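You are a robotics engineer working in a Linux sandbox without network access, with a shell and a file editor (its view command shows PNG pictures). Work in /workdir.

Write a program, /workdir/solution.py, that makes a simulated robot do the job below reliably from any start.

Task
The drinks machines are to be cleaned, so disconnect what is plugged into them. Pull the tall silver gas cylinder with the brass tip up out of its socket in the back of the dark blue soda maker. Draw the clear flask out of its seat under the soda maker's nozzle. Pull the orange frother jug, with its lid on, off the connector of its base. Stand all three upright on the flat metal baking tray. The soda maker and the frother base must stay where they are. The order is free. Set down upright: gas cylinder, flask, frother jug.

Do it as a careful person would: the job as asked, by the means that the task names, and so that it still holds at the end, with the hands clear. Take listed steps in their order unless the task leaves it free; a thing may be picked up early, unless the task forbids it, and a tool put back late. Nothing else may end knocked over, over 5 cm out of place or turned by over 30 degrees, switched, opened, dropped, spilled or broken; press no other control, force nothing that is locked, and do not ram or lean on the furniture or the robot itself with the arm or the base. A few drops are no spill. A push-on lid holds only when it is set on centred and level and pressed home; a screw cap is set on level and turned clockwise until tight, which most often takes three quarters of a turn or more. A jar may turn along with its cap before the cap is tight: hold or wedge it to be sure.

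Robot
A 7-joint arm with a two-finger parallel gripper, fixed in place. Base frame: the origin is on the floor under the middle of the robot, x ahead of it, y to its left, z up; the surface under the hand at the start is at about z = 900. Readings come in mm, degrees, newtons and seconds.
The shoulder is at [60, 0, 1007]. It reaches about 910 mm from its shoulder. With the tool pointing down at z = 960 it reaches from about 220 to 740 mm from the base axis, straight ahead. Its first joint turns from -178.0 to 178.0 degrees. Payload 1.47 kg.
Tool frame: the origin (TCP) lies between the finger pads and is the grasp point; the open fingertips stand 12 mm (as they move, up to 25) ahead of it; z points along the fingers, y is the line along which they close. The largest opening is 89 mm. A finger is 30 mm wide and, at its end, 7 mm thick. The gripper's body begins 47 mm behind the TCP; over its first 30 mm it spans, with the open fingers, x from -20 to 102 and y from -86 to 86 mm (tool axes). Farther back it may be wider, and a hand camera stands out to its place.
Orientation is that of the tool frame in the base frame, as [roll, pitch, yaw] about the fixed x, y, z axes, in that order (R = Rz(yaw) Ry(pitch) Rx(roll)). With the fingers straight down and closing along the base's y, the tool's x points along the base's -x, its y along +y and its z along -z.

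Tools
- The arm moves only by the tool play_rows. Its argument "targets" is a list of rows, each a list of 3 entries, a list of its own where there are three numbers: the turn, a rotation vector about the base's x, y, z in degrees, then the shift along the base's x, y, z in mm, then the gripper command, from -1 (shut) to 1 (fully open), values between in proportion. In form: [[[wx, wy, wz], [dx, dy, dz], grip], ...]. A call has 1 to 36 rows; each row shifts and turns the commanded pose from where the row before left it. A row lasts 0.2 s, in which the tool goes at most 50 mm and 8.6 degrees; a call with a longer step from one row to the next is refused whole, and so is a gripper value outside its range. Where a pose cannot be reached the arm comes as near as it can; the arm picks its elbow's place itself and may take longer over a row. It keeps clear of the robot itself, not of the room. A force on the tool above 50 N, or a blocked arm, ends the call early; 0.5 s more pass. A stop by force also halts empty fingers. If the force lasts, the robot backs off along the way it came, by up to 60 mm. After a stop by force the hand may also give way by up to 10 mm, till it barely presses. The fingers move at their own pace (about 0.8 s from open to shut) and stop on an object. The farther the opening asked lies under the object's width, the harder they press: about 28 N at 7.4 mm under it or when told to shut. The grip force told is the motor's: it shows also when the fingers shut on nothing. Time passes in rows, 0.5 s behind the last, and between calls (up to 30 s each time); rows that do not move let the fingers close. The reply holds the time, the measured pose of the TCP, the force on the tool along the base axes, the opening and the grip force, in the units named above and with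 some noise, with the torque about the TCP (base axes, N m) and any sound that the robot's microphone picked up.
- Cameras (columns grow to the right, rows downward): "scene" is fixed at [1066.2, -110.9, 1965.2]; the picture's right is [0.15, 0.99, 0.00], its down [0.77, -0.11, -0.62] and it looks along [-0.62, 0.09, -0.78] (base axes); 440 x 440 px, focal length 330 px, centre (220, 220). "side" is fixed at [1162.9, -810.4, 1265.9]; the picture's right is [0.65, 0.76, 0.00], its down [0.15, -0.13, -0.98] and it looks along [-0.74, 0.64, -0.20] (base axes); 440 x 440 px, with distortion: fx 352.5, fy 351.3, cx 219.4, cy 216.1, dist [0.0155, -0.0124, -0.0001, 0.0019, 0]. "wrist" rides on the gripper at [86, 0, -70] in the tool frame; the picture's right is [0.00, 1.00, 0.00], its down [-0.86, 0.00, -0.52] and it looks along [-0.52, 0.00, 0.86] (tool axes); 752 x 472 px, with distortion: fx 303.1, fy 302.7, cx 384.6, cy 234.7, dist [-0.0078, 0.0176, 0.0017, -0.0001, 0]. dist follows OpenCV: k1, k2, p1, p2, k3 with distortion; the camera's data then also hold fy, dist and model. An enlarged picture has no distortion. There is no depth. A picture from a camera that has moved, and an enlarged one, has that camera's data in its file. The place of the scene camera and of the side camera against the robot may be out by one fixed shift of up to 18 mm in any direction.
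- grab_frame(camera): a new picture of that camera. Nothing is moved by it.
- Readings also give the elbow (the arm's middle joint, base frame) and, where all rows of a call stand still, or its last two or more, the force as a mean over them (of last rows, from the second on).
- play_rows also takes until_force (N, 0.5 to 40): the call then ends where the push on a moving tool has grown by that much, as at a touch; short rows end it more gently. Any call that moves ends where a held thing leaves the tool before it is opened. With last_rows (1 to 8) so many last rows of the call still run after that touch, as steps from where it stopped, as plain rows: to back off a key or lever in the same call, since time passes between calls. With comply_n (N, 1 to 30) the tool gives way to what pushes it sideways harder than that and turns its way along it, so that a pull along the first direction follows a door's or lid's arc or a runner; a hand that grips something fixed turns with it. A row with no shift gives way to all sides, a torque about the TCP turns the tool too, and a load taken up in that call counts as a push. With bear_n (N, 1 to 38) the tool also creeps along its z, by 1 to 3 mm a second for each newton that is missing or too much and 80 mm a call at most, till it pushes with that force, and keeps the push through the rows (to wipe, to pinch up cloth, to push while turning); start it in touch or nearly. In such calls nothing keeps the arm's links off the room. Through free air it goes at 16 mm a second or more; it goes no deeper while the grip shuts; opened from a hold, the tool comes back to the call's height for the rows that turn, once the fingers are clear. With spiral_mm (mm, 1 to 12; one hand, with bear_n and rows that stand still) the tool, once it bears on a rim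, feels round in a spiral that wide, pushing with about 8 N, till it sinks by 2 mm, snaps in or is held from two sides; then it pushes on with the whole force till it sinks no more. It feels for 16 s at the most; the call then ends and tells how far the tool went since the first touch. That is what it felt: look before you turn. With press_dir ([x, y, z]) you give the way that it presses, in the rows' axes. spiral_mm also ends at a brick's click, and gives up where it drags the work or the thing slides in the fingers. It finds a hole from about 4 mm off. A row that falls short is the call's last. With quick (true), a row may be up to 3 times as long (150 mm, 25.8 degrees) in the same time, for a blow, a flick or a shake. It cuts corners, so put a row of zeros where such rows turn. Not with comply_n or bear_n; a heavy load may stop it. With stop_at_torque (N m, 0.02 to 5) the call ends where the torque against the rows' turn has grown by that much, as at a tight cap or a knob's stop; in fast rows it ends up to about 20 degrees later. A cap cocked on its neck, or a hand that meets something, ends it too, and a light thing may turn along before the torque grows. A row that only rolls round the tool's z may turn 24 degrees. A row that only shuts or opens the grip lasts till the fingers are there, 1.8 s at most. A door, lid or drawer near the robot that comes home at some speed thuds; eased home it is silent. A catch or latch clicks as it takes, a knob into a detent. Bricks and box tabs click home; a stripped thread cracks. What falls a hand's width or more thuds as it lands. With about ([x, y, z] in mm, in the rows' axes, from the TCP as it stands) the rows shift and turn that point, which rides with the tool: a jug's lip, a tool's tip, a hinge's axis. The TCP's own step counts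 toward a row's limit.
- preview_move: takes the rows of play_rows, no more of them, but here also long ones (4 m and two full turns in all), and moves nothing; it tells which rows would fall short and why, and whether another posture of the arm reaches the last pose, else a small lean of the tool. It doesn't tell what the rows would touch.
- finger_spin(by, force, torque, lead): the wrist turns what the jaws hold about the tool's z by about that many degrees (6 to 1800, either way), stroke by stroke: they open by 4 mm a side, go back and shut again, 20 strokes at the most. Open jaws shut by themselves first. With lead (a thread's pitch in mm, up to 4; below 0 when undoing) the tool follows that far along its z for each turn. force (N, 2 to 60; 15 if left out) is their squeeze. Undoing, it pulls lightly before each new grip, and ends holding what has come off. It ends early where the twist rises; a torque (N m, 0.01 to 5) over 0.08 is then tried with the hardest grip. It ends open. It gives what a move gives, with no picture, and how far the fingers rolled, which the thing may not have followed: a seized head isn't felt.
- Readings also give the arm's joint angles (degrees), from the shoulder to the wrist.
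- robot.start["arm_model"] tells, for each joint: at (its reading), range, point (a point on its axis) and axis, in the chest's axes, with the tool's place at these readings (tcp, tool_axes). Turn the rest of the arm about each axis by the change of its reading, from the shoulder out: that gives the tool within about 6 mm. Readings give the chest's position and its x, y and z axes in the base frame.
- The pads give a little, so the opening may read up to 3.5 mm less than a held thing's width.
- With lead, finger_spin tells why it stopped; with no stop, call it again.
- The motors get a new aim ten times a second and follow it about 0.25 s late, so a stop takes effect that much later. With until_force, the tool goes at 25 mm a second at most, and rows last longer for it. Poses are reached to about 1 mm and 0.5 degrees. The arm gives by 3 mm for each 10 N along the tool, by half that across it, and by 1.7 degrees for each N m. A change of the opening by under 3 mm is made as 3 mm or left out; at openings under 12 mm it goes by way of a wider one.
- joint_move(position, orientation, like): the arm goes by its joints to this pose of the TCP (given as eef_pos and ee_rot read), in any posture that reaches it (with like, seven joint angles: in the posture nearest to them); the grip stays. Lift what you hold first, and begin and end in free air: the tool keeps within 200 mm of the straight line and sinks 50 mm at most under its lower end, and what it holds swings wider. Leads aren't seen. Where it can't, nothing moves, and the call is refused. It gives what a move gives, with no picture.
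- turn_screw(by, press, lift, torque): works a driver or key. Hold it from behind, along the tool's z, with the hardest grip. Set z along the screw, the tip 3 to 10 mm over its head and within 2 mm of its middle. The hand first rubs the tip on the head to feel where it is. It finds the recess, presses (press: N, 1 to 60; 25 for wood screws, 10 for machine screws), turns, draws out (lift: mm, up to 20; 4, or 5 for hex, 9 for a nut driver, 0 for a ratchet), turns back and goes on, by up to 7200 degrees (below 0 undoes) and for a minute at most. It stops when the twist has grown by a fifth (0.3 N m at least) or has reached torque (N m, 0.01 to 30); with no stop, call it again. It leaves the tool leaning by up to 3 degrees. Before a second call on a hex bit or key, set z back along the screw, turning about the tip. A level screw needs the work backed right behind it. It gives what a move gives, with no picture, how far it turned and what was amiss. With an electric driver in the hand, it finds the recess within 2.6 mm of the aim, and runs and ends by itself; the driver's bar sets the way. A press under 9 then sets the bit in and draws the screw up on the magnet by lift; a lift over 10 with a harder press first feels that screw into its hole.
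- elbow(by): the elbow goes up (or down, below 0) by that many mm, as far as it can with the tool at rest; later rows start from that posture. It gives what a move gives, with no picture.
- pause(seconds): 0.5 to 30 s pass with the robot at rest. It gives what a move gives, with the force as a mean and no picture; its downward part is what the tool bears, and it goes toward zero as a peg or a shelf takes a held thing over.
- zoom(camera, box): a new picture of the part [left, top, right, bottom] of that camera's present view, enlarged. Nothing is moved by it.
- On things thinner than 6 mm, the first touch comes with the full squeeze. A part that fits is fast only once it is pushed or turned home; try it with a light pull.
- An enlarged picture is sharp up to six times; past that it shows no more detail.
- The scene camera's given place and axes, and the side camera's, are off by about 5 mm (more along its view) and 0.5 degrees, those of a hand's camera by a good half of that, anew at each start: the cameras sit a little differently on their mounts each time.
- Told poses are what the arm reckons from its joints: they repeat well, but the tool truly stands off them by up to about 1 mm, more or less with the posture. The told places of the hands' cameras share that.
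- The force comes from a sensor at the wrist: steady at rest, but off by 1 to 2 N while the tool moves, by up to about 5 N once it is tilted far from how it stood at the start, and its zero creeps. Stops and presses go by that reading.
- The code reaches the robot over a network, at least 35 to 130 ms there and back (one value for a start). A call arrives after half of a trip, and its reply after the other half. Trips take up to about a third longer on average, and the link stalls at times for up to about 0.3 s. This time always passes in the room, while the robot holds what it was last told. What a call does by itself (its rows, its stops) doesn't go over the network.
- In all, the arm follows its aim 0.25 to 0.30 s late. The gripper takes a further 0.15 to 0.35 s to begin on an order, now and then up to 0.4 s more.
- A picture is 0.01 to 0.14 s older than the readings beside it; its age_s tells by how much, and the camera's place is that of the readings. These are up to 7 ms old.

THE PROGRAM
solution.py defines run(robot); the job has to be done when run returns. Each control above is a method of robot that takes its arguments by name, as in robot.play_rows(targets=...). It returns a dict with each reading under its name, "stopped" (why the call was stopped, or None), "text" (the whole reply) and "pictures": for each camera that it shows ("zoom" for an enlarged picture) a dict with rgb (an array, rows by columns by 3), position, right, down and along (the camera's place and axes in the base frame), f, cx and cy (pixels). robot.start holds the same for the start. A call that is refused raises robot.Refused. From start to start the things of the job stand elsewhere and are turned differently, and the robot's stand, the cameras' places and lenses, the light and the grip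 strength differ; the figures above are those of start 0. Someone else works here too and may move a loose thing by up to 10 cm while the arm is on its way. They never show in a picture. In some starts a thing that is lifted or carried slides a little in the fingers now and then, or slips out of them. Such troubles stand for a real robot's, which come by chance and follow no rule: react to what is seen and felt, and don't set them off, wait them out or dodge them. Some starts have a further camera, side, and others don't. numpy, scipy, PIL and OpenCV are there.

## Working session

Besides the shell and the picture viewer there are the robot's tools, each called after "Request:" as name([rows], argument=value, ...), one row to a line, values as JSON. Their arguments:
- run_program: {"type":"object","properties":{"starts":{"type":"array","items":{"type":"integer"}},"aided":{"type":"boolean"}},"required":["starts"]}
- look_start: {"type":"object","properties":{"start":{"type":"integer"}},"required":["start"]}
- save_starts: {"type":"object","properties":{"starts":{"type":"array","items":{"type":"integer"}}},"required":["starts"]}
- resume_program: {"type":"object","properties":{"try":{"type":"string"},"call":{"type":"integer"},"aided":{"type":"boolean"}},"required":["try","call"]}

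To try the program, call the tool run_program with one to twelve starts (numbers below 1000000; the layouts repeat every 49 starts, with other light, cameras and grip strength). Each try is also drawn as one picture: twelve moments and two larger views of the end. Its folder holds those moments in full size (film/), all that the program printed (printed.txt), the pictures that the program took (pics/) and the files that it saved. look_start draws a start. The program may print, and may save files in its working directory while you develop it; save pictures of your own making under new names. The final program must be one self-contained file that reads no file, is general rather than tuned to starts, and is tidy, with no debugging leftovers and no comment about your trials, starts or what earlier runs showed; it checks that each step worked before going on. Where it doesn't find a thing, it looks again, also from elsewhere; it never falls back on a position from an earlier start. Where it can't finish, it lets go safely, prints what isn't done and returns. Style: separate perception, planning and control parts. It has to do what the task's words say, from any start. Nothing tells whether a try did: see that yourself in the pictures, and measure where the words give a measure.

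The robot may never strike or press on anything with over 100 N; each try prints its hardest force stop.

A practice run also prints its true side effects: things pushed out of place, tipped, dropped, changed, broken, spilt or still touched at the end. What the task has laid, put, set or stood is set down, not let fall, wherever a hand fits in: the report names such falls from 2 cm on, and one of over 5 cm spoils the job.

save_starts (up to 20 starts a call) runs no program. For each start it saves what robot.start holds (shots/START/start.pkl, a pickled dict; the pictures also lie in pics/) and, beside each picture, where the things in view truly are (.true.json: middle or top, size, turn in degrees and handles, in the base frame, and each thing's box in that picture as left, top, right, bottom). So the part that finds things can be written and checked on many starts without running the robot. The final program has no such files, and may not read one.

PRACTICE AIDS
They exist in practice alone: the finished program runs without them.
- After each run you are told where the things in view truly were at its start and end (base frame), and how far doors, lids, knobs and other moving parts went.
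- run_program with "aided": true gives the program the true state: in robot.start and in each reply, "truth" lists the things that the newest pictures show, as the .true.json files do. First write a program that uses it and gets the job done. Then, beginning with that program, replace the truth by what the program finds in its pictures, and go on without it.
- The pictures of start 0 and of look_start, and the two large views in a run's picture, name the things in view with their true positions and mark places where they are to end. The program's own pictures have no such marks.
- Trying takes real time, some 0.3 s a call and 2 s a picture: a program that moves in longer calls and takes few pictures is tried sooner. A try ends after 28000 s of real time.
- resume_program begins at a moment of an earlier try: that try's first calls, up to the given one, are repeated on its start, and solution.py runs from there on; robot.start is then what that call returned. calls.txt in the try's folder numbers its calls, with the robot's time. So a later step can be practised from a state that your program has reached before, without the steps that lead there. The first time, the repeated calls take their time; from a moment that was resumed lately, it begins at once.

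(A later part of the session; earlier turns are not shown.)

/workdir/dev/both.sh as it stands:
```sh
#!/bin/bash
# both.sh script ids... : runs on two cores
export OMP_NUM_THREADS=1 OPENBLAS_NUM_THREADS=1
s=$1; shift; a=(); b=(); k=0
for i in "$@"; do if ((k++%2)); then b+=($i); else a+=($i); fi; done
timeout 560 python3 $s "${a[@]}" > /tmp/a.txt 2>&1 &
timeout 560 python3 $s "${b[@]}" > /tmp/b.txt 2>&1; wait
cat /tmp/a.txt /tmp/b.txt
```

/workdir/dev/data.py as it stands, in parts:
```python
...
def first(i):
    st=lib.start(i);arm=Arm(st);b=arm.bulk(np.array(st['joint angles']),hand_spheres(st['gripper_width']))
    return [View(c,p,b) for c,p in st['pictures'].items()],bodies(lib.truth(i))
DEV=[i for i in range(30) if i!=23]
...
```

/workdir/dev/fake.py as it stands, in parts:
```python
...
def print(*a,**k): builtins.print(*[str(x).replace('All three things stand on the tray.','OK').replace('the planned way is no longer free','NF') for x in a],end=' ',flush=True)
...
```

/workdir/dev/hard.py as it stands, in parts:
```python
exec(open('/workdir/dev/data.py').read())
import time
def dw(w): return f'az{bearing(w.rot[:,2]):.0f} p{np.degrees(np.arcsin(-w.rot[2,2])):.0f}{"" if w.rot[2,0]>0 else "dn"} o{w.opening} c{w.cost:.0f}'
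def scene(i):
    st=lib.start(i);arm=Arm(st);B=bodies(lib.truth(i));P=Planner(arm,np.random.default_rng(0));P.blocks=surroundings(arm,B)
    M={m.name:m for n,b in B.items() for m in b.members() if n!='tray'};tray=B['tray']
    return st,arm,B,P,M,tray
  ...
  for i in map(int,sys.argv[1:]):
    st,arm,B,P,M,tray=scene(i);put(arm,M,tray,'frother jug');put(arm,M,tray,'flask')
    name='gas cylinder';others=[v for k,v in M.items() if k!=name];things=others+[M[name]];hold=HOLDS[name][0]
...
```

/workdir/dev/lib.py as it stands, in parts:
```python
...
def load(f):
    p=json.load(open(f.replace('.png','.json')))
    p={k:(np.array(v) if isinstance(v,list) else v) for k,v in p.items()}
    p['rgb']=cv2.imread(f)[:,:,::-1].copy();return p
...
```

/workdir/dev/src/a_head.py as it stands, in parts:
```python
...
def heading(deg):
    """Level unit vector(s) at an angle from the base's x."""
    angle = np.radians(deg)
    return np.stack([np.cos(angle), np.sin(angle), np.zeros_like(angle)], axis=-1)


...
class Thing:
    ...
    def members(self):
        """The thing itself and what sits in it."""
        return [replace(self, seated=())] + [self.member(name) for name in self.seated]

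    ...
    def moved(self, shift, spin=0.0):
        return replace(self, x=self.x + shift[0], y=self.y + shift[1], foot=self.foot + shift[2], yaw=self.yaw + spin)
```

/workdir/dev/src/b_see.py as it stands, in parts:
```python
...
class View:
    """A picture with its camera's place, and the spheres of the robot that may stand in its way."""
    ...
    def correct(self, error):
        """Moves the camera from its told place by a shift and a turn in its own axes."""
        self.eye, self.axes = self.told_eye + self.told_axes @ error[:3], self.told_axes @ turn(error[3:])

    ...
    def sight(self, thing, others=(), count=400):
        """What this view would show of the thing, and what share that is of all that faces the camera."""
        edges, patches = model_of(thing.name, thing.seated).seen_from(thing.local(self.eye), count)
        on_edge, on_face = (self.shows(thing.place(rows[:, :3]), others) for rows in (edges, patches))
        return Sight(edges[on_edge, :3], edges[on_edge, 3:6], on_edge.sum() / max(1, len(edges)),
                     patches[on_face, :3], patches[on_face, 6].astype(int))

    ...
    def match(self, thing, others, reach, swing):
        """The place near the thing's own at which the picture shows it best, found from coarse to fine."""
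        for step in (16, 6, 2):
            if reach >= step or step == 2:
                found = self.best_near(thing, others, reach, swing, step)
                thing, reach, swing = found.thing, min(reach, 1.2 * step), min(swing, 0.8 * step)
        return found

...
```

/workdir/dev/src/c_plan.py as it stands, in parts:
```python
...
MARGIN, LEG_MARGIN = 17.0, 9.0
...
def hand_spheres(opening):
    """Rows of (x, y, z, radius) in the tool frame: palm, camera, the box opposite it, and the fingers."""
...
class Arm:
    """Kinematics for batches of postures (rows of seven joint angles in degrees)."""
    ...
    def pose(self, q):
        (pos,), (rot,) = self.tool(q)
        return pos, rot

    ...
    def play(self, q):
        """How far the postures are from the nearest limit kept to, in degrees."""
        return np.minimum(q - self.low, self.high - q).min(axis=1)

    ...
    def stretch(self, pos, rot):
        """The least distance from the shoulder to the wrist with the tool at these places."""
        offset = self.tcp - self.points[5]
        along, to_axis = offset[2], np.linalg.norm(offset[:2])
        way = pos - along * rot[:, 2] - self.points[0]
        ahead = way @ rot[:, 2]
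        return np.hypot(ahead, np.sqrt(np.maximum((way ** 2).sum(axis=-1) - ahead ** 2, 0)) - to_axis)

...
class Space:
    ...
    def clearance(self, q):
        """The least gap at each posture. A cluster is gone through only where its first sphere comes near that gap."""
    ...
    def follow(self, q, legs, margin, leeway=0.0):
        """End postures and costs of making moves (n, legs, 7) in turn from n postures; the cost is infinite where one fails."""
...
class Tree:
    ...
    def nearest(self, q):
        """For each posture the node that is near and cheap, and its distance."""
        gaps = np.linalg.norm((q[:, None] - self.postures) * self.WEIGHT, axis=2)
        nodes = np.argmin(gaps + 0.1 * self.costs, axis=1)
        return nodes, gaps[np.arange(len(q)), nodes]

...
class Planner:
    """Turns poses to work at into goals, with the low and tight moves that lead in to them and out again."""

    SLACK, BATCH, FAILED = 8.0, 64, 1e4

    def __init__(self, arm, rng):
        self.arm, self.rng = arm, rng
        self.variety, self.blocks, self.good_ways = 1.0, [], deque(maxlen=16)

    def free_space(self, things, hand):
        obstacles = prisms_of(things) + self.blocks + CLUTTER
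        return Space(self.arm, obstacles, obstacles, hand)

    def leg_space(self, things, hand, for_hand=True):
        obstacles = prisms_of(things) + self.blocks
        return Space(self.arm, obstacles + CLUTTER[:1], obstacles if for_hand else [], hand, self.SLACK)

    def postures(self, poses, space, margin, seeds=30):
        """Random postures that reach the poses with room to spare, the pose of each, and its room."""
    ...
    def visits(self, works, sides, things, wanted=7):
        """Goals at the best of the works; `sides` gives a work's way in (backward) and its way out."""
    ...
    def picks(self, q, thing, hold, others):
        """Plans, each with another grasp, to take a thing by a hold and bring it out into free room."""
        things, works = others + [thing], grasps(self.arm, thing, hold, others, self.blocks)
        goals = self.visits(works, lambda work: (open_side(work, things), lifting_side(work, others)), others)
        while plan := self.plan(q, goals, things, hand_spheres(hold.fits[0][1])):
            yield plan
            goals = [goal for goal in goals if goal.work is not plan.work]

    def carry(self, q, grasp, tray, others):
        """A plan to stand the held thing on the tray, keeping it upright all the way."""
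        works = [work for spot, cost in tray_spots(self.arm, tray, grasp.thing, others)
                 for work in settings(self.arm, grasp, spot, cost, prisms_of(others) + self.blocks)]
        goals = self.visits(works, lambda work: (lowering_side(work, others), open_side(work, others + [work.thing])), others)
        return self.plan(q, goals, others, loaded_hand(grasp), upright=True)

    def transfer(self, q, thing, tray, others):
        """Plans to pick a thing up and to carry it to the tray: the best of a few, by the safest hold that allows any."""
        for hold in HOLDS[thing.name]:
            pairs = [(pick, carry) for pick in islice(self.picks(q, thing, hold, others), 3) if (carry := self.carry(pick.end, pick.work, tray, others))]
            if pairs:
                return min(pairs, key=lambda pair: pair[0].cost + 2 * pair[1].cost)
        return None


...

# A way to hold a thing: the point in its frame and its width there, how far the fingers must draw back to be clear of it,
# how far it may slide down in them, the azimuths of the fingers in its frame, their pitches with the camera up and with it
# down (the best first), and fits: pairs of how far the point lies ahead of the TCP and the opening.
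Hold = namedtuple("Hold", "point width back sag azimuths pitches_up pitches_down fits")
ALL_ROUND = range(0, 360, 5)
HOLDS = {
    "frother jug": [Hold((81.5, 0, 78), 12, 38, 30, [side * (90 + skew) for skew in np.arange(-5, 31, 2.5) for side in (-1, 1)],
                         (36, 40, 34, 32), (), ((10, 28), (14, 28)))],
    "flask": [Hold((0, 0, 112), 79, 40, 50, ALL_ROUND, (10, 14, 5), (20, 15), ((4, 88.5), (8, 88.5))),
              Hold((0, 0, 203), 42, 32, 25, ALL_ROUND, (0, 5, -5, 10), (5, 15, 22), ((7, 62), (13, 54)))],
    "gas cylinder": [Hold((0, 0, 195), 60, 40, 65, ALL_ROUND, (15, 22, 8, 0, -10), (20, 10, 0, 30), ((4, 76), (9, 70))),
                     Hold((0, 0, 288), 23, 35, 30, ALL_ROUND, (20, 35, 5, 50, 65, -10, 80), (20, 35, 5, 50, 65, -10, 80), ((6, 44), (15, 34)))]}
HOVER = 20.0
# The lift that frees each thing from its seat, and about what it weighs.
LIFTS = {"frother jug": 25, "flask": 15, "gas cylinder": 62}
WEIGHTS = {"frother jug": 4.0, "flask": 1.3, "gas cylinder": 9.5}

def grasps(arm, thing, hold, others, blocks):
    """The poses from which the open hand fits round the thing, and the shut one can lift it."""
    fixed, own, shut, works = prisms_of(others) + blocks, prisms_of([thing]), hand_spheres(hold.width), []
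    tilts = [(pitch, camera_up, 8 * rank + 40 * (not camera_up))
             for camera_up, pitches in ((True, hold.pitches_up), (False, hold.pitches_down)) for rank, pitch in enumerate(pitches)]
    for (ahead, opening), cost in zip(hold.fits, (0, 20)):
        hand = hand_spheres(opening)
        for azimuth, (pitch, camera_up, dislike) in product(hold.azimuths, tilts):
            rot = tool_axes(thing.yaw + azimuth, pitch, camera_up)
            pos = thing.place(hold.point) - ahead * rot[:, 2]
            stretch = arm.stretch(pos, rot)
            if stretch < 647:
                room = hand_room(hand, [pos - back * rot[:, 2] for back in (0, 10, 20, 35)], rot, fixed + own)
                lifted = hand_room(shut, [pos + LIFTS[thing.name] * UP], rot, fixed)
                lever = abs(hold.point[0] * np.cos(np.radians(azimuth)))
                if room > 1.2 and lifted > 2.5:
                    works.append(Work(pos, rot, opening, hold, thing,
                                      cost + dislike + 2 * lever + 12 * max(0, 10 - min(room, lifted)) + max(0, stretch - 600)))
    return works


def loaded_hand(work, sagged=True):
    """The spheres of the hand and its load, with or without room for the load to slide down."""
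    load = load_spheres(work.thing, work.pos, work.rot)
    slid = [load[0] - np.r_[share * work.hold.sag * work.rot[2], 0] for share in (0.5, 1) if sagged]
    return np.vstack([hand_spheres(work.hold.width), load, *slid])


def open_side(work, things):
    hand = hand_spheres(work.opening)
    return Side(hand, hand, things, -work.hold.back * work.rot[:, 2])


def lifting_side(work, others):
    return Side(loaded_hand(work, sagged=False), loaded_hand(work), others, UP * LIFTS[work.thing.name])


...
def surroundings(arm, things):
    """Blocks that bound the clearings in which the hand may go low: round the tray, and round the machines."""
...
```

```bash
cd /workdir && cat > dev/hard2.py <<'E'
exec(open('/workdir/dev/hard.py').read().split("if __name__")[0])
def real(run,n):
    D=pickle.load(open(f'/workdir/runs/{run}/data.pkl','rb'));s=[s for s in D['shots'] if s['n']<=n][-1];arm=Arm(D['start'])
    B={t[0]:Thing(*t) for t in s['state']};P=Planner(arm,np.random.default_rng(int(os.environ.get('SEED',0))));P.blocks=surroundings(arm,B)
    return arm,B,P,{m.name:m for n,b in B.items() for m in b.members() if n!='tray'},B['tray'],s['q']
_T=Tree;TREES=[]
class Tree(_T):
    def __init__(s,*a): super().__init__(*a);TREES.append(s)
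if __name__=='__main__':
  for a in sys.argv[1:]:
    run,n,name=a.split(',');name=[k for k in HOLDS if name in k][0];arm,B,P,M,tray,q=real(run,int(n))
    others=[v for k,v in M.items() if k!=name];hold=HOLDS[name][0]
    for pick in islice(P.picks(q,M[name],hold,others),4):
        t=time.time();c=P.carry(pick.end,pick.work,tray,others);F=P.free_space(others,loaded_hand(pick.work))
        print(run,len(pick.way),dw(pick.work),pick.end.round(),arm.pose(pick.end)[0].round(),'room',F.clearance(pick.end).round(),'play',arm.play(pick.end[None]).round(),c and (len(c.way),round(c.cost)),[len(t.paths) for t in TREES[-2:]],f'{time.time()-t:.0f}s',flush=True)
    print(run,'end',[len(t.paths) for t in TREES[-2:]])
E
grep -B3 "== fetch gas" runs/020_start15/printed.txt | grep -o "#[0-9]*" | tail -1; dev/both.sh dev/hard2.py 020_start19,106,gas 020_start15,99,gas 019_start10,49,flask
```

```text
#97
020_start19 19 az144 p20dn o76 c76 [-145.  -23.  128.   69.   80.  148.   69.] [ 417.  199. 1267.] room [21.] play [20.] None [1096, 698] 6s
020_start19 19 az149 p22 o76 c68 [-149.  -29.  115.   54.  108.  161.  -92.] [ 391.  179. 1341.] room [25.] play [7.] (5, 386) [742, 274] 8s
020_start19 end [779, 1020]
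019_start10 8 az104 p20dn o88.5 c141 [ 124.   22. -107.  118.  107.    6.   93.] [ 632.  166. 1157.] room [23.] play [41.] None [1072, 611] 6s
019_start10 end [317, 1286]
020_start15 4 az52 p15 o70 c123 [ 69. -89.  -4. 135. -20.  60.  11.] [ 193.  111. 1366.] room [48.] play [17.] (3, 223) [117, 86] 3s
020_start15 7 az62 p-0 o70 c113 [ 30. -75. -21. 156.  59.  38. -77.] [ 346.  112. 1265.] room [23.] play [15.] (3, 268) [105, 51] 3s
020_start15 end [105, 51]
```

```bash
cd /workdir && cat > dev/hard3.py <<'E'
exec(open('/workdir/dev/hard2.py').read().split("if __name__=='__main__':\n  for a")[0])
for a in sys.argv[1:]:
    run,n,name=a.split(',');name=[k for k in HOLDS if name in k][0];arm,B,P,M,tray,q=real(run,int(n));print(q,arm.low,arm.high)
    others=[v for k,v in M.items() if k!=name];hold=HOLDS[name][0];things=others+[M[name]]
    works=grasps(arm,M[name],hold,others,P.blocks)
    goals=P.visits(works,lambda w:(open_side(w,things),lifting_side(w,others)),others)
    for g in goals[:9]:
        end=P.free_space(things,hand_spheres(40)).follow(g.posture,g.legs[None],-np.inf)[0][0]
        t=time.time();c=P.carry(end,g.work,tray,others);A,Bt=TREES[-1],TREES[-2];nd,gap=Bt.nearest(A.postures)
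        print('  ',dw(g.work),end.round(),c and (len(c.way),round(c.cost),c.end.round()),len(A.paths),len(Bt.paths),f'gap {gap.min():.0f}',A.postures[gap.argmin()].round() if not c else '',Bt.postures[nd[gap.argmin()]].round() if not c else '',f'{time.time()-t:.0f}s',flush=True)
E
dev/both.sh dev/hard3.py 020_start19,106,gas 019_start10,49,flask
```

```text
[  38.3  -77.5  -74.9  144.9 -147.7   41.1   81.2] [-165. -106. -165.   28. -165.  -85. -165.] [165. 108. 165. 171. 165. 168. 165.]
   az149 p22 o76 c68 [ 23.  25. -48.  54.  96. 143. -90.] (5, 443, array([ 55., -83., -60.,  96., -16.,  87., -58.])) 175 340 gap 19   5s
   az149 p22 o76 c68 [-148.  -30.  118.   60.   78.  166. -126.] (3, 319, array([-140.,   56.,   96.,  103.,   12.,   86.,  -90.])) 133 466 gap 20   5s
   az149 p22 o76 c68 [-149.  -29.  114.   54.  109.  161.  -92.] None 610 957 gap 7 [-49.  -6.  39.  47. -12.  71.  13.] [-55.  -5.  35.  45. -10.  72.  10.] 7s
   az149 p-0 o76 c59 [-142.  -31.  119.   79.  104.  159. -104.] (10, 636, array([ -33.,   35.,  -61.,  100.,   83.,  145., -135.])) 238 367 gap 26   5s
   az154 p-0 o76 c80 [-149.  -32.  129.   73.  103.  160. -102.] (4, 320, array([-133.,   87.,   99.,  102.,    4.,   85.,  -81.])) 272 529 gap 30   6s
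   az144 p-0 o76 c59 [-140.  -29.  116.   82.  101.  160. -106.] None 492 986 gap 17 [-75. -10.  21.  53.  90.  86. -43.] [-91.  -8.  26.  53.  92.  87. -46.] 5s
   az144 p-0 o76 c59 [  43.   30.  -65.   83.   97.  163. -111.] None 356 989 gap 11 [  8. -27.  -8.  77.   0.  40.  -4.] [ -2. -26. -10.  75.  -1.  41.  -4.] 5s
   az144 p-0 o76 c59 [-138.  -32.  116.   82.  103.  157. -107.] (6, 436, array([-109.,   25.,   38.,  103.,   59.,  112., -124.])) 281 473 gap 20   6s
   az154 p15 o70 c92 [-151.  -38.  125.   56.  100.  160. -106.] (15, 945, array([-154.,  100.,  130.,  151.,  -82.,   45.,   21.])) 342 547 gap 17   5s
[ 58.9 -91.  -70.5 119.9 -93.9  50.8  14.7] [-165. -106. -165.   28. -165.  -85. -165.] [165. 108. 165. 171. 165. 168. 165.]
   az109 p15dn o88.5 c129 [-88. -75.  65. 124. 133.  71. 107.] (4, 366, array([-118.,  -57.,   73.,  135.,  135.,   53.,   86.])) 159 231 gap 20   3s
   az109 p15dn o88.5 c129 [-99.  10. 122. 111. 141.   1.  30.] (4, 280, array([-119.,   75.,  118.,  126.,   91.,  -32.,   29.])) 217 357 gap 20   4s
   az109 p15dn o88.5 c129 [-95. -80.  63. 122. 137.  80. 110.] (3, 322, array([-112.,  -52.,   67.,  140.,  133.,   52.,   81.])) 79 125 gap 23   4s
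   az94 p15dn o88.5 c129 [ 41.  -8. -21. 114. 125.   1.  52.] (4, 303, array([ 67., -83., -61., 131.,  72., -43.,  43.])) 169 278 gap 17   4s
   az94 p15dn o88.5 c129 [-88. -14.  92. 120. 101.  66.  64.] None 1460 924 gap 18 [-66. -36.  47. 142. 112.  64.  72.] [-68. -31.  30. 136. 103.  45.  79.] 7s
   az89 p15dn o88.5 c143 [-16. -14.  35. 119. 134.   5.  53.] (3, 374, array([ 49., -54., -70., 137.,  52.,  -8.,  78.])) 280 487 gap 19   5s
   az89 p15dn o88.5 c143 [-25. -22.  35. 129. 103.  43.  76.] (6, 457, array([-23., -14., -11., 132., 116.,  24.,  53.])) 80 193 gap 22   3s
   az114 p20dn o88.5 c145 [-80. -58.  70. 119. 117.  53. 106.] (4, 331, array([-116.,  -46.,   69.,  130.,  119.,   51.,   87.])) 95 207 gap 10   4s
   az114 p20dn o88.5 c145 [ 109.   32. -100.  114.   98.   12.  111.] None 632 1072 gap 15 [101.   1. -93.  57.  33.  60. 152.] [  88.   -3. -101.   61.   31.   57.  148.] 5s
```

```bash
cd /workdir && for r in 020_start0 019_start3 018_start12 019_start9; do echo "## $r"; grep -v "see " runs/$r/printed.txt | grep -B7 -A5 -m1 "== put_back" | cut -c1-135; done; grep -h CHOSEN runs/020_start0/printed.txt | cut -c1-70
```

```text
## 020_start0
 #66 rows11 [-20  34  -7] [0 0 0]  t175.8 [522.4, 288.4, 1033.0] F [-0.3, -0.5, -0.2] T [0.04, -0.03, -0.12] w 88.7 0.0  
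== grip [589s]
 #69 pause  t177.9 [522.5, 288.2, 1032.9] F [-0.1, -0.5, -0.2] T [0.05, -0.02, -0.09] w 88.7 0.1  
 #70 rows3 [0 0 0] [0 0 0]  t180.2 [522.3, 288.1, 1033.3] F [-0.4, -0.5, -0.2] T [0.04, -0.04, -0.1] w 78.9 27.4  
 #71 rows5 [ 0  0 15] [0 0 0]  t181.8 [522.3, 288.5, 1047.9] F [-0.5, -0.4, -1.6] T [0.04, -0.02, -0.14] w 78.9 27.7  
 #72 pause  t182.9 [522.2, 288.5, 1047.8] F [-0.6, -0.4, -1.5] T [0.03, -0.03, -0.15] w 78.9 27.7  
 #73 rows6 [ 25 -75   1] [0 0 0]  t186.9 [545.4, 217.2, 1049.4] F [-0.1, -0.6, 0.9] T [0.06, 0.02, -0.09] w 76.0 27.4 STOP stopped in r
== put_back [617s]
 #74 rows6 [-23  71  -2] [0 0 0]  t190.6 [522.7, 288.6, 1046.8] F [-0.2, -0.8, -0.2] T [0.02, -0.04, -0.13] w 76.0 27.2  
== lower [629s]
 #75 pause  t191.7 [522.7, 288.6, 1046.9] F [0.0, -0.4, -0.2] T [0.01, -0.03, -0.08] w 76.0 27.5  
 #76 rows8 [  0   0 -19] [0 0 0]  t193.3 [522.6, 288.7, 1043.5] F [0.0, -0.1, -0.4] T [0.12, -0.01, -0.11] w 76.0 28.0 STOP stopped in 
 #77 rows2 [ 0  0 -1] [0 0 0]  t194.3 [522.7, 288.4, 1043.4] F [0.1, -0.4, 2.2] T [0.14, 0.04, -0.08] w 76.0 27.7  
## 019_start3
 #63 rows11 [-25  27 -13] [0 0 0]  t189.6 [528.1, 320.6, 1034.7] F [-0.1, -0.2, 0.0] T [0.0, 0.01, -0.02] w 88.1 0.1  
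== grip [537s]
 #66 pause  t191.7 [528.2, 320.5, 1034.7] F [-0.1, -0.2, -0.1] T [0.01, 0.01, -0.01] w 88.1 0.0  
 #67 rows3 [0 0 0] [0 0 0]  t193.2 [528.4, 320.6, 1034.8] F [0.3, -0.2, 0.2] T [-0.02, 0.02, -0.01] w 79.2 27.4  
 #68 rows5 [-1  1 15] [0 0 0]  t194.8 [527.2, 321.4, 1049.6] F [-0.3, -0.4, -1.1] T [-0.02, -0.03, -0.05] w 79.2 27.9  
 #69 pause  t195.9 [527.2, 321.4, 1049.4] F [-0.3, -0.4, -1.1] T [-0.01, -0.02, -0.05] w 79.2 28.2  
 #70 rows6 [  0 -60   0] [ 0  0 14]  t197.3 [526.7, 311.4, 1052.8] F [0.1, -0.4, -1.1] T [-0.02, 0.0, -0.01] w 79.2 27.4 STOP stopped i
== put_back [554s]
 #71 rows2 [ 0 10 -3] [-1  0 -3]  t198.5 [527.1, 321.4, 1048.3] F [-0.1, -0.2, -1.3] T [-0.01, 0.01, -0.01] w 79.2 27.8  
== lower [557s]
 #72 pause  t199.6 [527.1, 321.5, 1048.7] F [-0.1, -0.3, -1.3] T [0.0, 0.01, -0.02] w 79.2 27.5  
 #73 rows8 [  0   0 -19] [0 0 0]  t200.8 [527.2, 321.2, 1047.0] F [0.0, 0.1, -0.2] T [0.0, -0.03, -0.01] w 79.2 27.5 STOP stopped in ro
 #74 rows2 [ 0  0 -1] [0 0 0]  t201.8 [527.2, 321.2, 1047.0] F [0.1, 0.2, -0.2] T [0.01, -0.04, 0.0] w 79.2 27.7  
## 018_start12
 #67 rows11 [ 35 -18  -7] [0 0 0]  t232.4 [389.7, 289.4, 1033.0] F [0.5, 0.5, -1.2] T [-0.09, -0.14, -0.08] w 88.5 0.0  
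== grip [643s]
 #70 pause  t234.8 [389.6, 289.6, 1033.1] F [0.5, 0.5, -1.2] T [-0.09, -0.14, -0.09] w 88.5 0.1  
 #71 rows3 [0 0 0] [0 0 0]  t237.2 [389.6, 289.7, 1033.4] F [0.2, 0.1, -0.8] T [-0.07, -0.1, -0.09] w 76.3 26.6  
 #72 rows4 [ 0 -1 14] [0 0 0]  t238.7 [388.7, 289.1, 1047.5] F [-0.1, 0.3, -0.2] T [-0.06, -0.13, -0.09] w 75.9 12.0  
 #73 pause  t239.8 [388.6, 289.1, 1047.5] F [0.0, 0.6, 1.2] T [-0.1, -0.19, -0.09] w 75.9 26.7  
 #74 rows13 [-72 124   0] [ 0  0 22]  t241.3 [386.4, 293.6, 1048.4] F [-0.3, 0.4, 2.1] T [-0.03, 0.05, -0.11] w 75.9 26.3 STOP stopped 
== put_back [669s]
 #75 rows2 [ 2 -4 -1] [ 0  0 -1]  t242.3 [388.4, 290.2, 1047.5] F [-0.1, 2.0, 3.9] T [-0.02, 0.08, -0.13] w 75.9 26.7  
== lower [672s]
 #76 pause  t243.5 [388.1, 289.9, 1047.6] F [-0.2, 1.8, 3.1] T [-0.02, 0.05, -0.1] w 75.9 25.8  
 #77 rows3 [0 0 0] [0 0 0]  t246.2 [388.2, 289.9, 1047.6] F [0.4, 0.5, -1.1] T [-0.07, -0.13, -0.09] w 88.5 0.1  
Setback: stopped in row 3: the force on the tool changed by as much as was asked.
## 019_start9
 #122 rows3 [-23  11   0] [0 0 5]  t337.4 [495.3, 233.5, 1115.6] F [0.2, 1.1, 2.0] T [-0.17, -0.25, 0.14] w 75.5 0.0  
 #125 rows11 [-33  22  -1] [0 0 0]  t341.1 [462.1, 255.1, 1114.6] F [0.0, 1.1, 2.2] T [-0.18, -0.27, 0.11] w 75.5 0.1  
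== grip [882s]
 #128 pause  t343.0 [462.2, 255.1, 1114.6] F [0.0, 1.3, 2.1] T [-0.18, -0.26, 0.14] w 75.5 0.1  
 #129 rows3 [0 0 0] [0 0 0]  t344.8 [462.3, 255.2, 1114.6] F [-0.2, 1.1, 2.0] T [-0.18, -0.25, 0.04] w 59.2 27.5  
 #130 rows17 [ 0  0 62] [0 0 0]  t349.3 [461.4, 254.9, 1179.5] F [0.9, 2.3, 6.7] T [-0.14, -0.27, 0.1] w 54.8 25.5  
 #131 pause  t350.3 [461.4, 254.9, 1179.5] F [0.8, 2.4, 6.6] T [-0.13, -0.25, 0.11] w 54.8 25.3  
== put_back [899s]
== lower [899s]
 #132 pause  t351.4 [461.3, 254.9, 1179.5] F [0.8, 2.2, 6.7] T [-0.14, -0.27, 0.09] w 54.8 25.5  
 #133 rows3 [0 0 0] [0 0 0]  t353.6 [461.3, 254.3, 1179.2] F [-0.2, 1.1, 2.2] T [-0.19, -0.26, 0.11] w 75.5 0.2  
Setback: the gas cylinder hasn't come off its seat.
 #134 rows6 [ 34 -21 -64] [0 0 0]  t357.2 [496.2, 234.3, 1113.7] F [0.0, 1.1, 2.1] T [-0.18, -0.25, 0.13] w 75.5 0.1  
  CHOSEN ('[ 553.  531. 1008.] az-5 p36 o28 c103', 414, '[ 565. -494. 
  CHOSEN ('[ 522.  288. 1033.] az122 p10 o88.5 c101', 518, '[ 563. -42
  CHOSEN ('[ 519.  292. 1033.] az122 p15dn o88.5 c143', 482, '[ 534. -
  CHOSEN ('[ 391.  282. 1116.] az-13 p22 o76 c43', 399, '[ 497. -329. 
```

```bash
cd /workdir && cat > dev/jugfeas.py <<'E'
exec(open('/workdir/dev/hard.py').read().split("if __name__")[0])
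seen=set()
for i in DEV:
    st,arm,B,P,M,tray=scene(i);j=M['frother jug'];k=(round(j.x,-1),round(j.y,-1))
    if k in seen: continue
    seen.add(k);others=[v for n,v in M.items() if n!='frother jug'];print(i,k,end=': ')
    for ahead in (-4,0,4,8,12):
        hold=HOLDS['frother jug'][0]._replace(fits=((ahead,26),),pitches_up=(28,30,32,34,36,40))
        W=grasps(arm,j,hold,others,P.blocks)
        if W:
            q,which,room=P.postures(W,P.leg_space(others,hand_spheres(40),for_hand=False),LEG_MARGIN+1,30)
            W=[W[k] for k in set(which)]
        w=min(W,key=lambda w:w.cost) if W else None
        print(f'a{ahead}: {len(W)}',w and dw(w).replace(' o26','')+f' s{arm.stretch(w.pos,w.rot):.0f}',end=' | ')
    print()
E
python3 dev/jugfeas.py
```

```text
0 (np.float64(560.0), np.float64(450.0)): a-4: 0 None | a0: 3 az-10 p32 c137 s577 | a4: 7 az-7 p32 c120 s568 | a8: 8 az-5 p32 c112 s559 | a12: 11 az-2 p32 c106 s550 | 
1 (np.float64(510.0), np.float64(450.0)): a-4: 0 None | a0: 3 az-10 p32 c137 s555 | a4: 7 az-7 p32 c120 s546 | a8: 8 az-7 p32 c108 s546 | a12: 11 az-2 p32 c106 s528 | 
3 (np.float64(510.0), np.float64(550.0)): a-4: 0 None | a0: 1 az-10 p32 c183 s646 | a4: 4 az-7 p32 c157 s637 | a8: 6 az-5 p32 c140 s628 | a12: 10 az-2 p32 c125 s619 | 
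4 (np.float64(560.0), np.float64(500.0)): a-4: 0 None | a0: 3 az-10 p32 c157 s620 | a4: 7 az-7 p32 c131 s611 | a8: 9 az-5 p32 c115 s602 | a12: 11 az-2 p32 c106 s594 | 
6 (np.float64(510.0), np.float64(500.0)): a-4: 0 None | a0: 3 az-10 p32 c137 s600 | a4: 6 az-7 p32 c120 s591 | a8: 8 az-5 p32 c112 s582 | a12: 11 az-2 p32 c106 s573 | 
7 (np.float64(460.0), np.float64(500.0)): a-4: 0 None | a0: 3 az-10 p32 c137 s584 | a4: 6 az-7 p32 c120 s575 | a8: 8 az-7 p32 c108 s575 | a12: 10 az-2 p32 c106 s557 | 
10 (np.float64(560.0), np.float64(550.0)): a-4: 0 None | a0: 0 None | a4: 0 None | a8: 0 None | a12: 3 az-2 p32 c144 s638 | 
15 (np.float64(460.0), np.float64(550.0)): a-4: 0 None | a0: 3 az-10 p32 c168 s631 | a4: 6 az-7 p32 c142 s622 | a8: 8 az-5 p32 c125 s613 | a12: 10 az-2 p32 c109 s603 | 
22 (np.float64(460.0), np.float64(450.0)): a-4: 0 None | a0: 3 az-10 p32 c137 s537 | a4: 7 az-7 p32 c120 s528 | a8: 7 az-7 p32 c108 s528 | a12: 11 az-2 p32 c106 s510 | 
```

```bash
cd /workdir && python3 - <<'E'
s=open('dev/src/c_plan.py').read()
a=s.index("# A way to hold a thing");b=s.index("HOVER = 20.0")
s=s[:a]+'''# A way to hold a thing: the point in its frame and its width there, how far the fingers must draw back to be clear of it,
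# how far it may slide down in them, the azimuths of the fingers in its frame, their pitches with the camera up and with it
# down (the best first), and fits: how far the point lies ahead of the TCP, the opening, and how much that is disliked.
Hold = namedtuple("Hold", "point width back sag azimuths pitches_up pitches_down fits")
ALL_ROUND = range(0, 360, 5)
ACROSS_THE_HANDLE = [side * (90 + skew) for skew in np.arange(-5, 31, 2.5) for side in (-1, 1)]
JUG_HANDLE = Hold((81.5, 0, 78), 12, 42, 30, ACROSS_THE_HANDLE, (34, 32, 36, 40), (), ((0, 24, 0), (4, 26, 30), (8, 28, 75), (13, 28, 140)))
FLASK_BODY = Hold((0, 0, 100), 79, 40, 55, ALL_ROUND, (10, 14, 5), (20, 15), ((4, 88.5, 0), (8, 88.5, 20)))
FLASK_NECK = Hold((0, 0, 203), 42, 32, 25, ALL_ROUND, (0, 5, -5, 10), (5, 15, 22), ((7, 62, 0), (13, 54, 20)))
CYLINDER_BODY = Hold((0, 0, 150), 60, 40, 105, ALL_ROUND, (15, 8, 22, 0, -10), (20, 10, 0, 30), ((4, 76, 0), (9, 70, 20)))
CYLINDER_TIP = Hold((0, 0, 288), 23, 35, 30, ALL_ROUND, (20, 35, 5, 50, 65, 80), (20, 35, 5, 50, 65, 80), ((6, 44, 0), (15, 34, 20)))
# The holds of each thing, those that bear the most sliding first.
HOLDS = {"frother jug": [JUG_HANDLE, JUG_HANDLE._replace(pitches_up=(20, 27, 45, 50), pitches_down=(30, 40, 50))],
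         "flask": [FLASK_BODY, FLASK_BODY._replace(point=(0, 0, 116), sag=40), FLASK_NECK],
         "gas cylinder": [CYLINDER_BODY, CYLINDER_BODY._replace(point=(0, 0, 195), sag=60), CYLINDER_TIP]}
'''+s[b:]
s=s.replace("for (ahead, opening), cost in zip(hold.fits, (0, 20)):","for ahead, opening, cost in hold.fits:")
s=s.replace('''        for hold in HOLDS[thing.name]:
            pairs =''','''        for hold, _ in product(HOLDS[thing.name], range(self.PATIENCE)):
            pairs =''')
s=s.replace("SLACK, BATCH, FAILED = 8.0, 64, 1e4","SLACK, BATCH, FAILED, PATIENCE = 8.0, 64, 1e4, 3")
s=s.replace("hand_spheres(hold.fits[0][1])","hand_spheres(max(fit[1] for fit in hold.fits))")
open('dev/src/c_plan.py','w').write(s)
E
cat > dev/jug5.py <<'E'
exec(open('/workdir/dev/hard2.py').read().split("if __name__=='__main__':\n  for a")[0])
arm,B,P,M,tray,q=real('019_start5',42);j=M['frother jug'];others=[v for n,v in M.items() if n!='frother jug'];print(j,B['frother base'])
for nm,blocks in (('all',P.blocks),('rail',P.blocks[2:3]),('none',[])):
    for hold in HOLDS['frother jug']+[JUG_HANDLE._replace(azimuths=[s*k for s in (1,-1) for k in range(120,150,5)],pitches_up=(20,30,40,50))]:
        W=grasps(arm,j,hold,others,blocks);print(nm,len(W),W and dw(min(W,key=lambda w:w.cost)))
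E
python3 dev/jug5.py
```

```text
Thing(name='frother jug', x=np.float64(520.1245135232086), y=np.float64(627.4312057834892), yaw=np.float64(135.37315388203902), foot=np.float64(900.0), seated=()) Thing(name='frother base', x=np.float64(559.6468790960464), y=np.float64(501.86200287460827), yaw=np.float64(91.09443243484651), foot=np.float64(900.0), seated=())
all 0 []
all 0 []
all 0 []
rail 0 []
rail 0 []
rail 0 []
none 162 az33 p34 o24 c102
none 250 az35 p20 o24 c76
none 52 az15 p20 o24 c129
```

```bash
cd /workdir && sed -i 's/print(f.| {L.name\[-4:\]} w{w.hold.width} rel/print(f'"'"'| {L.name[-4:]} z{w.hold.point[2]} o{w.opening} rel/' dev/fake.py && grep -c "z{w.hold.point" dev/fake.py && dev/both.sh dev/fake.py 19 15 10 4 0 3 22 24 5 6 | cut -c1-420
```

```text
1
19 <802+332> |  jug z78 o26 rel-98 p34 45s 1730mm h11(rail,hand,[439, 584, 1016]) k6 [38+1] <482+514> | lask z100 o88.5 rel-160 p10 48s 1967mm h9(rail,hand,[291, 313, 1024]) k23 [28+1] <773+481> | nder z150 o76 rel25 p15 54s 1769mm h21 k19 [50+0] OK 
10 <560+349> |  jug z78 o28 rel-93 p32 40s 1708mm h6(rail,hand,[531, 633, 1020]) k26 [15+0] <680+375> | lask z100 o88.5 rel115 p20dn 44s 1693mm h20 k24 [27+1] <297+389> | nder z150 o76 rel20 p15 48s 1134mm h22 k22 [20+0] OK 
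 0 <431+291> |  jug z78 o26 rel-97 p34 51s 1907mm h12(rail,hand,[539, 534, 1016]) k19 [22+0] <495+482> | lask z100 o88.5 rel120 p20dn 43s 1811mm h20 k23 [27+0] <337+267> | nder z150 o76 rel10 p15 58s 1438mm h35 k35 [21+0] OK 
22 <468+382> |  jug z78 o26 rel-98 p32 41s 1832mm h8(rail,hand,[439, 534, 1015]) k12 [35+0] <558+452> | lask z100 o88.5 rel160 p14 48s 2009mm h16 k22 [27+1] <416+256> | nder z150 o70 rel-50 p0 54s 836mm h29 k19 [19+0] OK 
 5 <479+304> |  jug z78 o26 rel-97 p32 42s 1804mm h8(rail,hand,[539, 584, 1015]) k13 [18+0] <407+323> | lask z100 o88.5 rel-170 p10 41s 1510mm h17 k31 [22+0] <601+315> | nder z195 o70 rel-55 p-0 48s 1763mm h25 k27 [22+0] OK 
15 <590+362> |  jug z78 o28 rel-92 p32 42s 1845mm h6(rail,hand,[449, 632, 1009]) k16 [22+1] <757+420> 
   NF move 0/5 [28, -332, 42, 0, 0, -43, 0] part 0.2 room 34.7->13.6 free-part 1.0 q[40, -9, 49, 112, -52, 126, 123] gain 0.09
 | lask z100 o88.5 rel-125 p14 45s 1496mm h7(spinner,arm,L[252, 269, 1178]) k7 [39+5] <1190+283> | nder z150 o70 rel-40 p15 58s 1579mm h21 k12 [16+0] OK 
 4 <383+395> |  jug z78 o26 rel-98 p34 42s 1764mm h12(rail,hand,[539, 584, 1016]) k23 [17+0] <430+292> | lask z100 o88.5 rel170 p14 40s 1409mm h36 k33 [19+0] <599+345> | nder z288 o34 rel-90 p5dn 50s 1354mm h24 k25 [21+0] OK 
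 3 <497+415> |  jug z78 o26 rel-97 p32 41s 1881mm h8(rail,hand,[489, 634, 1015]) k22 [21+1] <657+309> | lask z100 o88.5 rel125 p20dn 46s 1403mm h15(plate,hand,L[596, 236, 1038]) k18 [39+0] <407+474> | nder z150 o76 rel20 p15 53s 1341mm h26 k17 [29+0] OK 
24 <578+434> |  jug z78 o28 rel-92 p34 44s 2271mm h11(rail,hand,[549, 632, 1009]) k23 [17+1] <325+272> | lask z100 o88.5 rel-130 p10 41s 1310mm h33 k28 [27+0] <717+602> | nder z150 o70 rel-50 p15 62s 1940mm h23 k21 [39+1] OK 
 6 <465+355> |  jug z78 o24 rel-100 p34 50s 1773mm h12(plug,hand,[510, 582, 1002]) k26 [33+1] <508+441> | lask z100 o88.5 rel-120 p10 48s 1560mm h24 k27 [26+1] <430+541> | nder z150 o70 rel-50 p8 59s 2055mm h17 k42 [32+1] OK 
```

```bash
cd /workdir && sed -i 's/((0, 24, 0), (4, 26, 30), (8, 28, 75), (13, 28, 140))/((0, 24, 0), (4, 26, 45), (8, 28, 100), (13, 28, 180))/' dev/src/c_plan.py && cat > dev/rate1.py <<'E'
exec(open('/workdir/dev/data.py').read())
def shots(run):
    D=pickle.load(open(f'/workdir/runs/{run}/data.pkl','rb'))
    for s in D['shots']:
        B={t[0]:Thing(*t) for t in s['state']}
        def mk(s=s):
            v=View(s['camera'],{**s['picture'],'rgb':cv2.imdecode(s['picture']['rgb'],1)},s['spheres']);v.correct(s['errors'][s['camera']]);return v
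        yield s,B,mk
if __name__=='__main__':
  for run in sys.argv[1:]:
    L=list(shots(run));o=run[4:]
    for name in HOLDS:
        idx=[k for k,(s,B,mk) in enumerate(L) if name in B]
        if not idx: continue
        o+=f' |{name[-3:]}'
        for k in idx[:2]+idx[-2:]:
            s,B,mk=L[k];v=mk();others=[t for n,t in B.items() if n!=name];m=v.match(B[name],others,12,6 if 'jug' in name else 0)
            neg=max(v.match(B[name].moved(d*heading(a)),others,12,0).rating for a in (0,120,240) for d in (70,))
            o+=f' {s["camera"][0]}{m.rating:.2f}/{neg:.2f}({m.share:.1f})'.replace('0.','.')
    print(o,flush=True)
E
dev/both.sh dev/rate1.py $(cd runs; ls -d 019_start{1,3,7,9,10} 020_start*)
```

```text
start1 |jug s.56/.20(1.0) w.57/.14(1.0) s.54/.20(1.0) w.63/.14(.9) |ask s.70/.21(1.0) w.64/.47(.9) s.61/.37(1.0) w.44/.32(1.0) |der s.31/.23(.8) w.67/.19(.9) s.33/.23(.8) w.61/.21(.9)
start3 |jug s.66/.25(1.0) w.61/.46(.9) s.64/.24(1.0) w.67/.18(1.0) |ask s.45/.25(.7) w.66/.36(.6) s.44/.25(.7) w.43/.14(.9) |der s.39/.25(1.0) w.71/.31(1.0) s.38/.28(1.0) w.62/.32(1.0)
start9 |jug s.56/.20(1.0) w.58/.21(.8) s.61/.17(1.0) w.67/.13(.9) |ask s.69/.29(1.0) w.52/.21(1.0) s.73/.24(1.0) w.47/.21(1.0) |der s.48/.48(.7) w.61/.41(1.0) s.45/.32(.7) w.55/.30(.8)
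start11 |jug s.61/.26(1.0) w.49/.30(.9) s.61/.28(1.0) w.57/.12(.8) |ask s.55/.21(1.0) w.74/.45(.6) s.51/.26(1.0) w.60/.15(1.0) |der s.42/.26(.8) w.71/.30(1.0) s.43/.24(.8) w.51/.22(1.0)
start14 |jug s.61/.24(1.0) w.52/.18(.9) s.62/.24(1.0) w.66/.23(.9) |ask s.59/.24(1.0) w.64/.24(1.0) s.57/.28(1.0) w.57/.26(1.0) |der s.40/.16(1.0) w.60/.18(.9) s.41/.18(1.0) w.50/.20(.9)
start16 |jug s.59/.19(1.0) w.60/.11(.6) s.61/.19(1.0) w.58/.16(.8) |ask s.69/.31(1.0) w.62/.33(1.0) s.78/.38(1.0) w.45/.18(1.0) |der s.37/.25(1.0) w.57/.24(.9) s.37/.26(1.0) w.57/.24(1.0)
start18 |jug s.54/.14(1.0) w.57/.28(.9) s.55/.15(1.0) w.53/.24(.8) |ask s.56/.30(1.0) w.56/.28(1.0) s.62/.29(1.0) w.51/.26(.9) |der s.49/.14(1.0) w.60/.14(1.0) s.49/.12(1.0) w.55/.31(.7)
start2 |jug s.53/.17(.5) w.53/.15(.9) s.53/.41(.3) w.64/.14(.9) |ask s.45/.66(.8) w.64/.28(1.0) s.44/.67(.8) w.63/.33(.9) |der s.38/.23(.3) w.77/.27(1.0) s.43/.22(.3) w.55/.27(.7)
start6 |jug s.64/.19(1.0) w.59/.17(.9) s.64/.17(1.0) w.71/.45(1.0) |ask s.62/.20(1.0) w.52/.37(1.0) s.60/.47(1.0) w.45/.38(.9) |der s.37/.21(1.0) w.76/.51(.4) s.38/.20(1.0) w.65/.44(.5)
start10 |jug s.61/.29(.8) w.56/.23(.9) s.61/.22(.5) w.57/.11(.9) |ask s.50/.49(.9) w.62/.15(.8) s.52/.53(.8) w.61/.19(1.0) |der s.47/.15(.3) w.82/.31(1.0) s.49/.17(.3) w.52/.17(1.0)
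start7 |jug s.62/.22(1.0) w.58/.13(.9) s.62/.22(1.0) w.58/.09(.9) |ask s.72/.35(1.0) w.72/.39(.7) s.71/.47(1.0) w.45/.26(1.0) |der s.34/.27(1.0) w.73/.55(1.0) s.34/.26(1.0) w.66/.19(1.0)
start0 |jug s.57/.18(1.0) w.52/.23(.7) s.64/.20(1.0) w.70/.36(1.0) |ask s.69/.18(1.0) w.67/.30(.6) s.70/.21(1.0) w.60/.29(1.0) |der s.43/.24(1.0) w.64/.19(.7) s.43/.28(1.0) w.76/.29(.6)
start13 |jug s.60/.28(.7) w.55/.16(1.0) s.71/.31(.3) w.60/.15(.8) |ask s.47/.44(.9) w.40/.41(.5) s.48/.30(.9) w.58/.23(1.0) |der s.55/.27(.4) w.77/.40(1.0) s.52/.41(.4) w.55/.22(1.0)
start15 |jug s.64/.28(1.0) w.61/.29(.7) s.61/.26(.7) w.66/.11(.9) |ask s.50/.28(1.0) w.62/.29(1.0) s.50/.27(1.0) w.54/.18(1.0) |der s.36/.12(1.0) w.71/.53(.9) s.37/.11(1.0) w.50/.22(1.0)
start17 |jug s.53/.27(.2) w.55/.20(.9) s.68/.35(.8) w.50/.17(.8) |ask s.49/.34(.9) w.66/.40(.6) s.61/.50(.6) w.60/.15(1.0) |der s.71/.54(1.0) w.79/.24(1.0) s.69/.51(1.0) w.58/.22(.8)
start19 |jug s.61/.20(1.0) w.57/.25(1.0) s.59/.22(1.0) w.53/.18(1.0) |ask s.59/.24(1.0) w.68/.23(1.0) s.60/.24(1.0) w.65/.20(1.0) |der s.09/.21(.9) w.35/.44(1.0) s.00/.25(.0) w.00/.00(.0)
start20 |jug s.31/.09(.4) w.53/.16(.9) s.56/.29(.7) w.49/.17(.9) |ask s.36/.28(.6) w.59/.38(1.0) s.53/.34(.3) w.47/.23(1.0) |der s.63/.35(.7) w.66/.23(.8) s.64/.35(.7) w.57/.21(.9)
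```

```bash
cd /workdir && cat > dev/rate2.py <<'E'
exec(open('/workdir/dev/rate1.py').read().split("if __name__")[0])
R={}
for run in sys.argv[1:]:
    if run=='020_start19': continue
    for s,B,mk in shots(run):
        if s['camera']!='wrist' or s['n']==0: continue
        v=mk()
        for n,t in B.items():
            if np.linalg.norm(v.eye-t.origin)>600: continue
            o=[x for k,x in B.items() if k!=n]
            if v.sight(t,o,200).share<0.5: continue
            m=v.match(t,o,16,6);R.setdefault(n+str(len(t.seated)),[]).append((m.rating,m.share,run,s['n']))
for n,r in R.items():
    r.sort();print(n,len(r),np.percentile([x[0] for x in r],[5,25,50]).round(2),[(round(float(a),2),round(float(b),1),c[2:],d) for a,b,c,d in r[:3]])
E
dev/both.sh dev/rate2.py $(cd runs; ls -d 018_* 019_start{1,3,7,9,10} 020_start*)
```

```text
tray0 32 [0.81 0.83 0.85] [(0.74, 0.6, '0_start0', 171), (0.8, 0.7, '0_start15', 143), (0.81, 0.6, '0_start13', 135)]
soda maker2 26 [0.51 0.59 0.63] [(0.5, 0.5, '9_start10', 56), (0.51, 0.8, '0_start20', 10), (0.52, 1.0, '8_start12', 83)]
frother base1 37 [0.52 0.57 0.62] [(0.4, 1.0, '8_start12', 9), (0.49, 1.0, '0_start0', 9), (0.52, 1.0, '0_start15', 13)]
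frother jug0 47 [0.5  0.58 0.63] [(0.49, 0.9, '0_start20', 56), (0.49, 0.9, '0_start20', 143), (0.5, 0.8, '0_start17', 142)]
frother base0 24 [0.48 0.58 0.6 ] [(0.39, 0.8, '0_start0', 99), (0.47, 1.0, '0_start17', 70), (0.52, 0.5, '8_start12', 146)]
flask0 27 [0.47 0.56 0.61] [(0.46, 1.0, '8_start12', 182), (0.46, 1.0, '9_start7', 141), (0.49, 1.0, '0_start20', 143)]
soda maker1 24 [0.4  0.61 0.64] [(0.38, 0.7, '9_start7', 107), (0.39, 0.5, '8_start12', 146), (0.45, 0.6, '8_start12', 143)]
gas cylinder0 18 [0.52 0.58 0.66] [(0.51, 1.0, '0_start15', 143), (0.52, 1.0, '8_start12', 179), (0.53, 1.0, '9_start10', 134)]
citrus press0 6 [0.51 0.57 0.67] [(0.5, 0.6, '0_start0', 3), (0.54, 0.7, '0_start15', 125), (0.66, 0.6, '0_start15', 122)]
tray0 34 [0.81 0.83 0.87] [(0.77, 0.5, '8_start4', 141), (0.81, 0.5, '0_start14', 139), (0.81, 0.7, '9_start3', 180)]
soda maker2 35 [0.51 0.56 0.6 ] [(0.49, 0.6, '0_start2', 68), (0.51, 0.9, '9_start1', 60), (0.52, 1.0, '9_start3', 97)]
frother base1 40 [0.53 0.57 0.6 ] [(0.49, 1.0, '0_start2', 11), (0.51, 1.0, '0_start11', 13), (0.53, 1.0, '0_start6', 9)]
frother jug0 34 [0.52 0.58 0.65] [(0.5, 0.9, '0_start11', 51), (0.52, 0.9, '0_start2', 49), (0.52, 0.9, '0_start14', 52)]
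flask0 25 [0.46 0.52 0.58] [(0.42, 0.9, '9_start3', 180), (0.46, 1.0, '9_start1', 144), (0.46, 0.9, '0_start6', 142)]
citrus press0 8 [0.53 0.57 0.61] [(0.52, 0.6, '8_start4', 138), (0.56, 0.5, '0_start11', 140), (0.57, 0.6, '8_start4', 133)]
gas cylinder0 19 [0.52 0.56 0.61] [(0.51, 0.9, '0_start14', 139), (0.52, 1.0, '0_start11', 143), (0.55, 1.0, '0_start16', 137)]
soda maker1 23 [0.38 0.55 0.6 ] [(0.34, 0.8, '9_start1', 103), (0.37, 0.6, '9_start9', 124), (0.48, 0.6, '9_start9', 121)]
frother base0 33 [0.48 0.57 0.61] [(0.46, 0.8, '9_start3', 65), (0.48, 1.0, '9_start3', 62), (0.48, 0.8, '0_start11', 63)]
```

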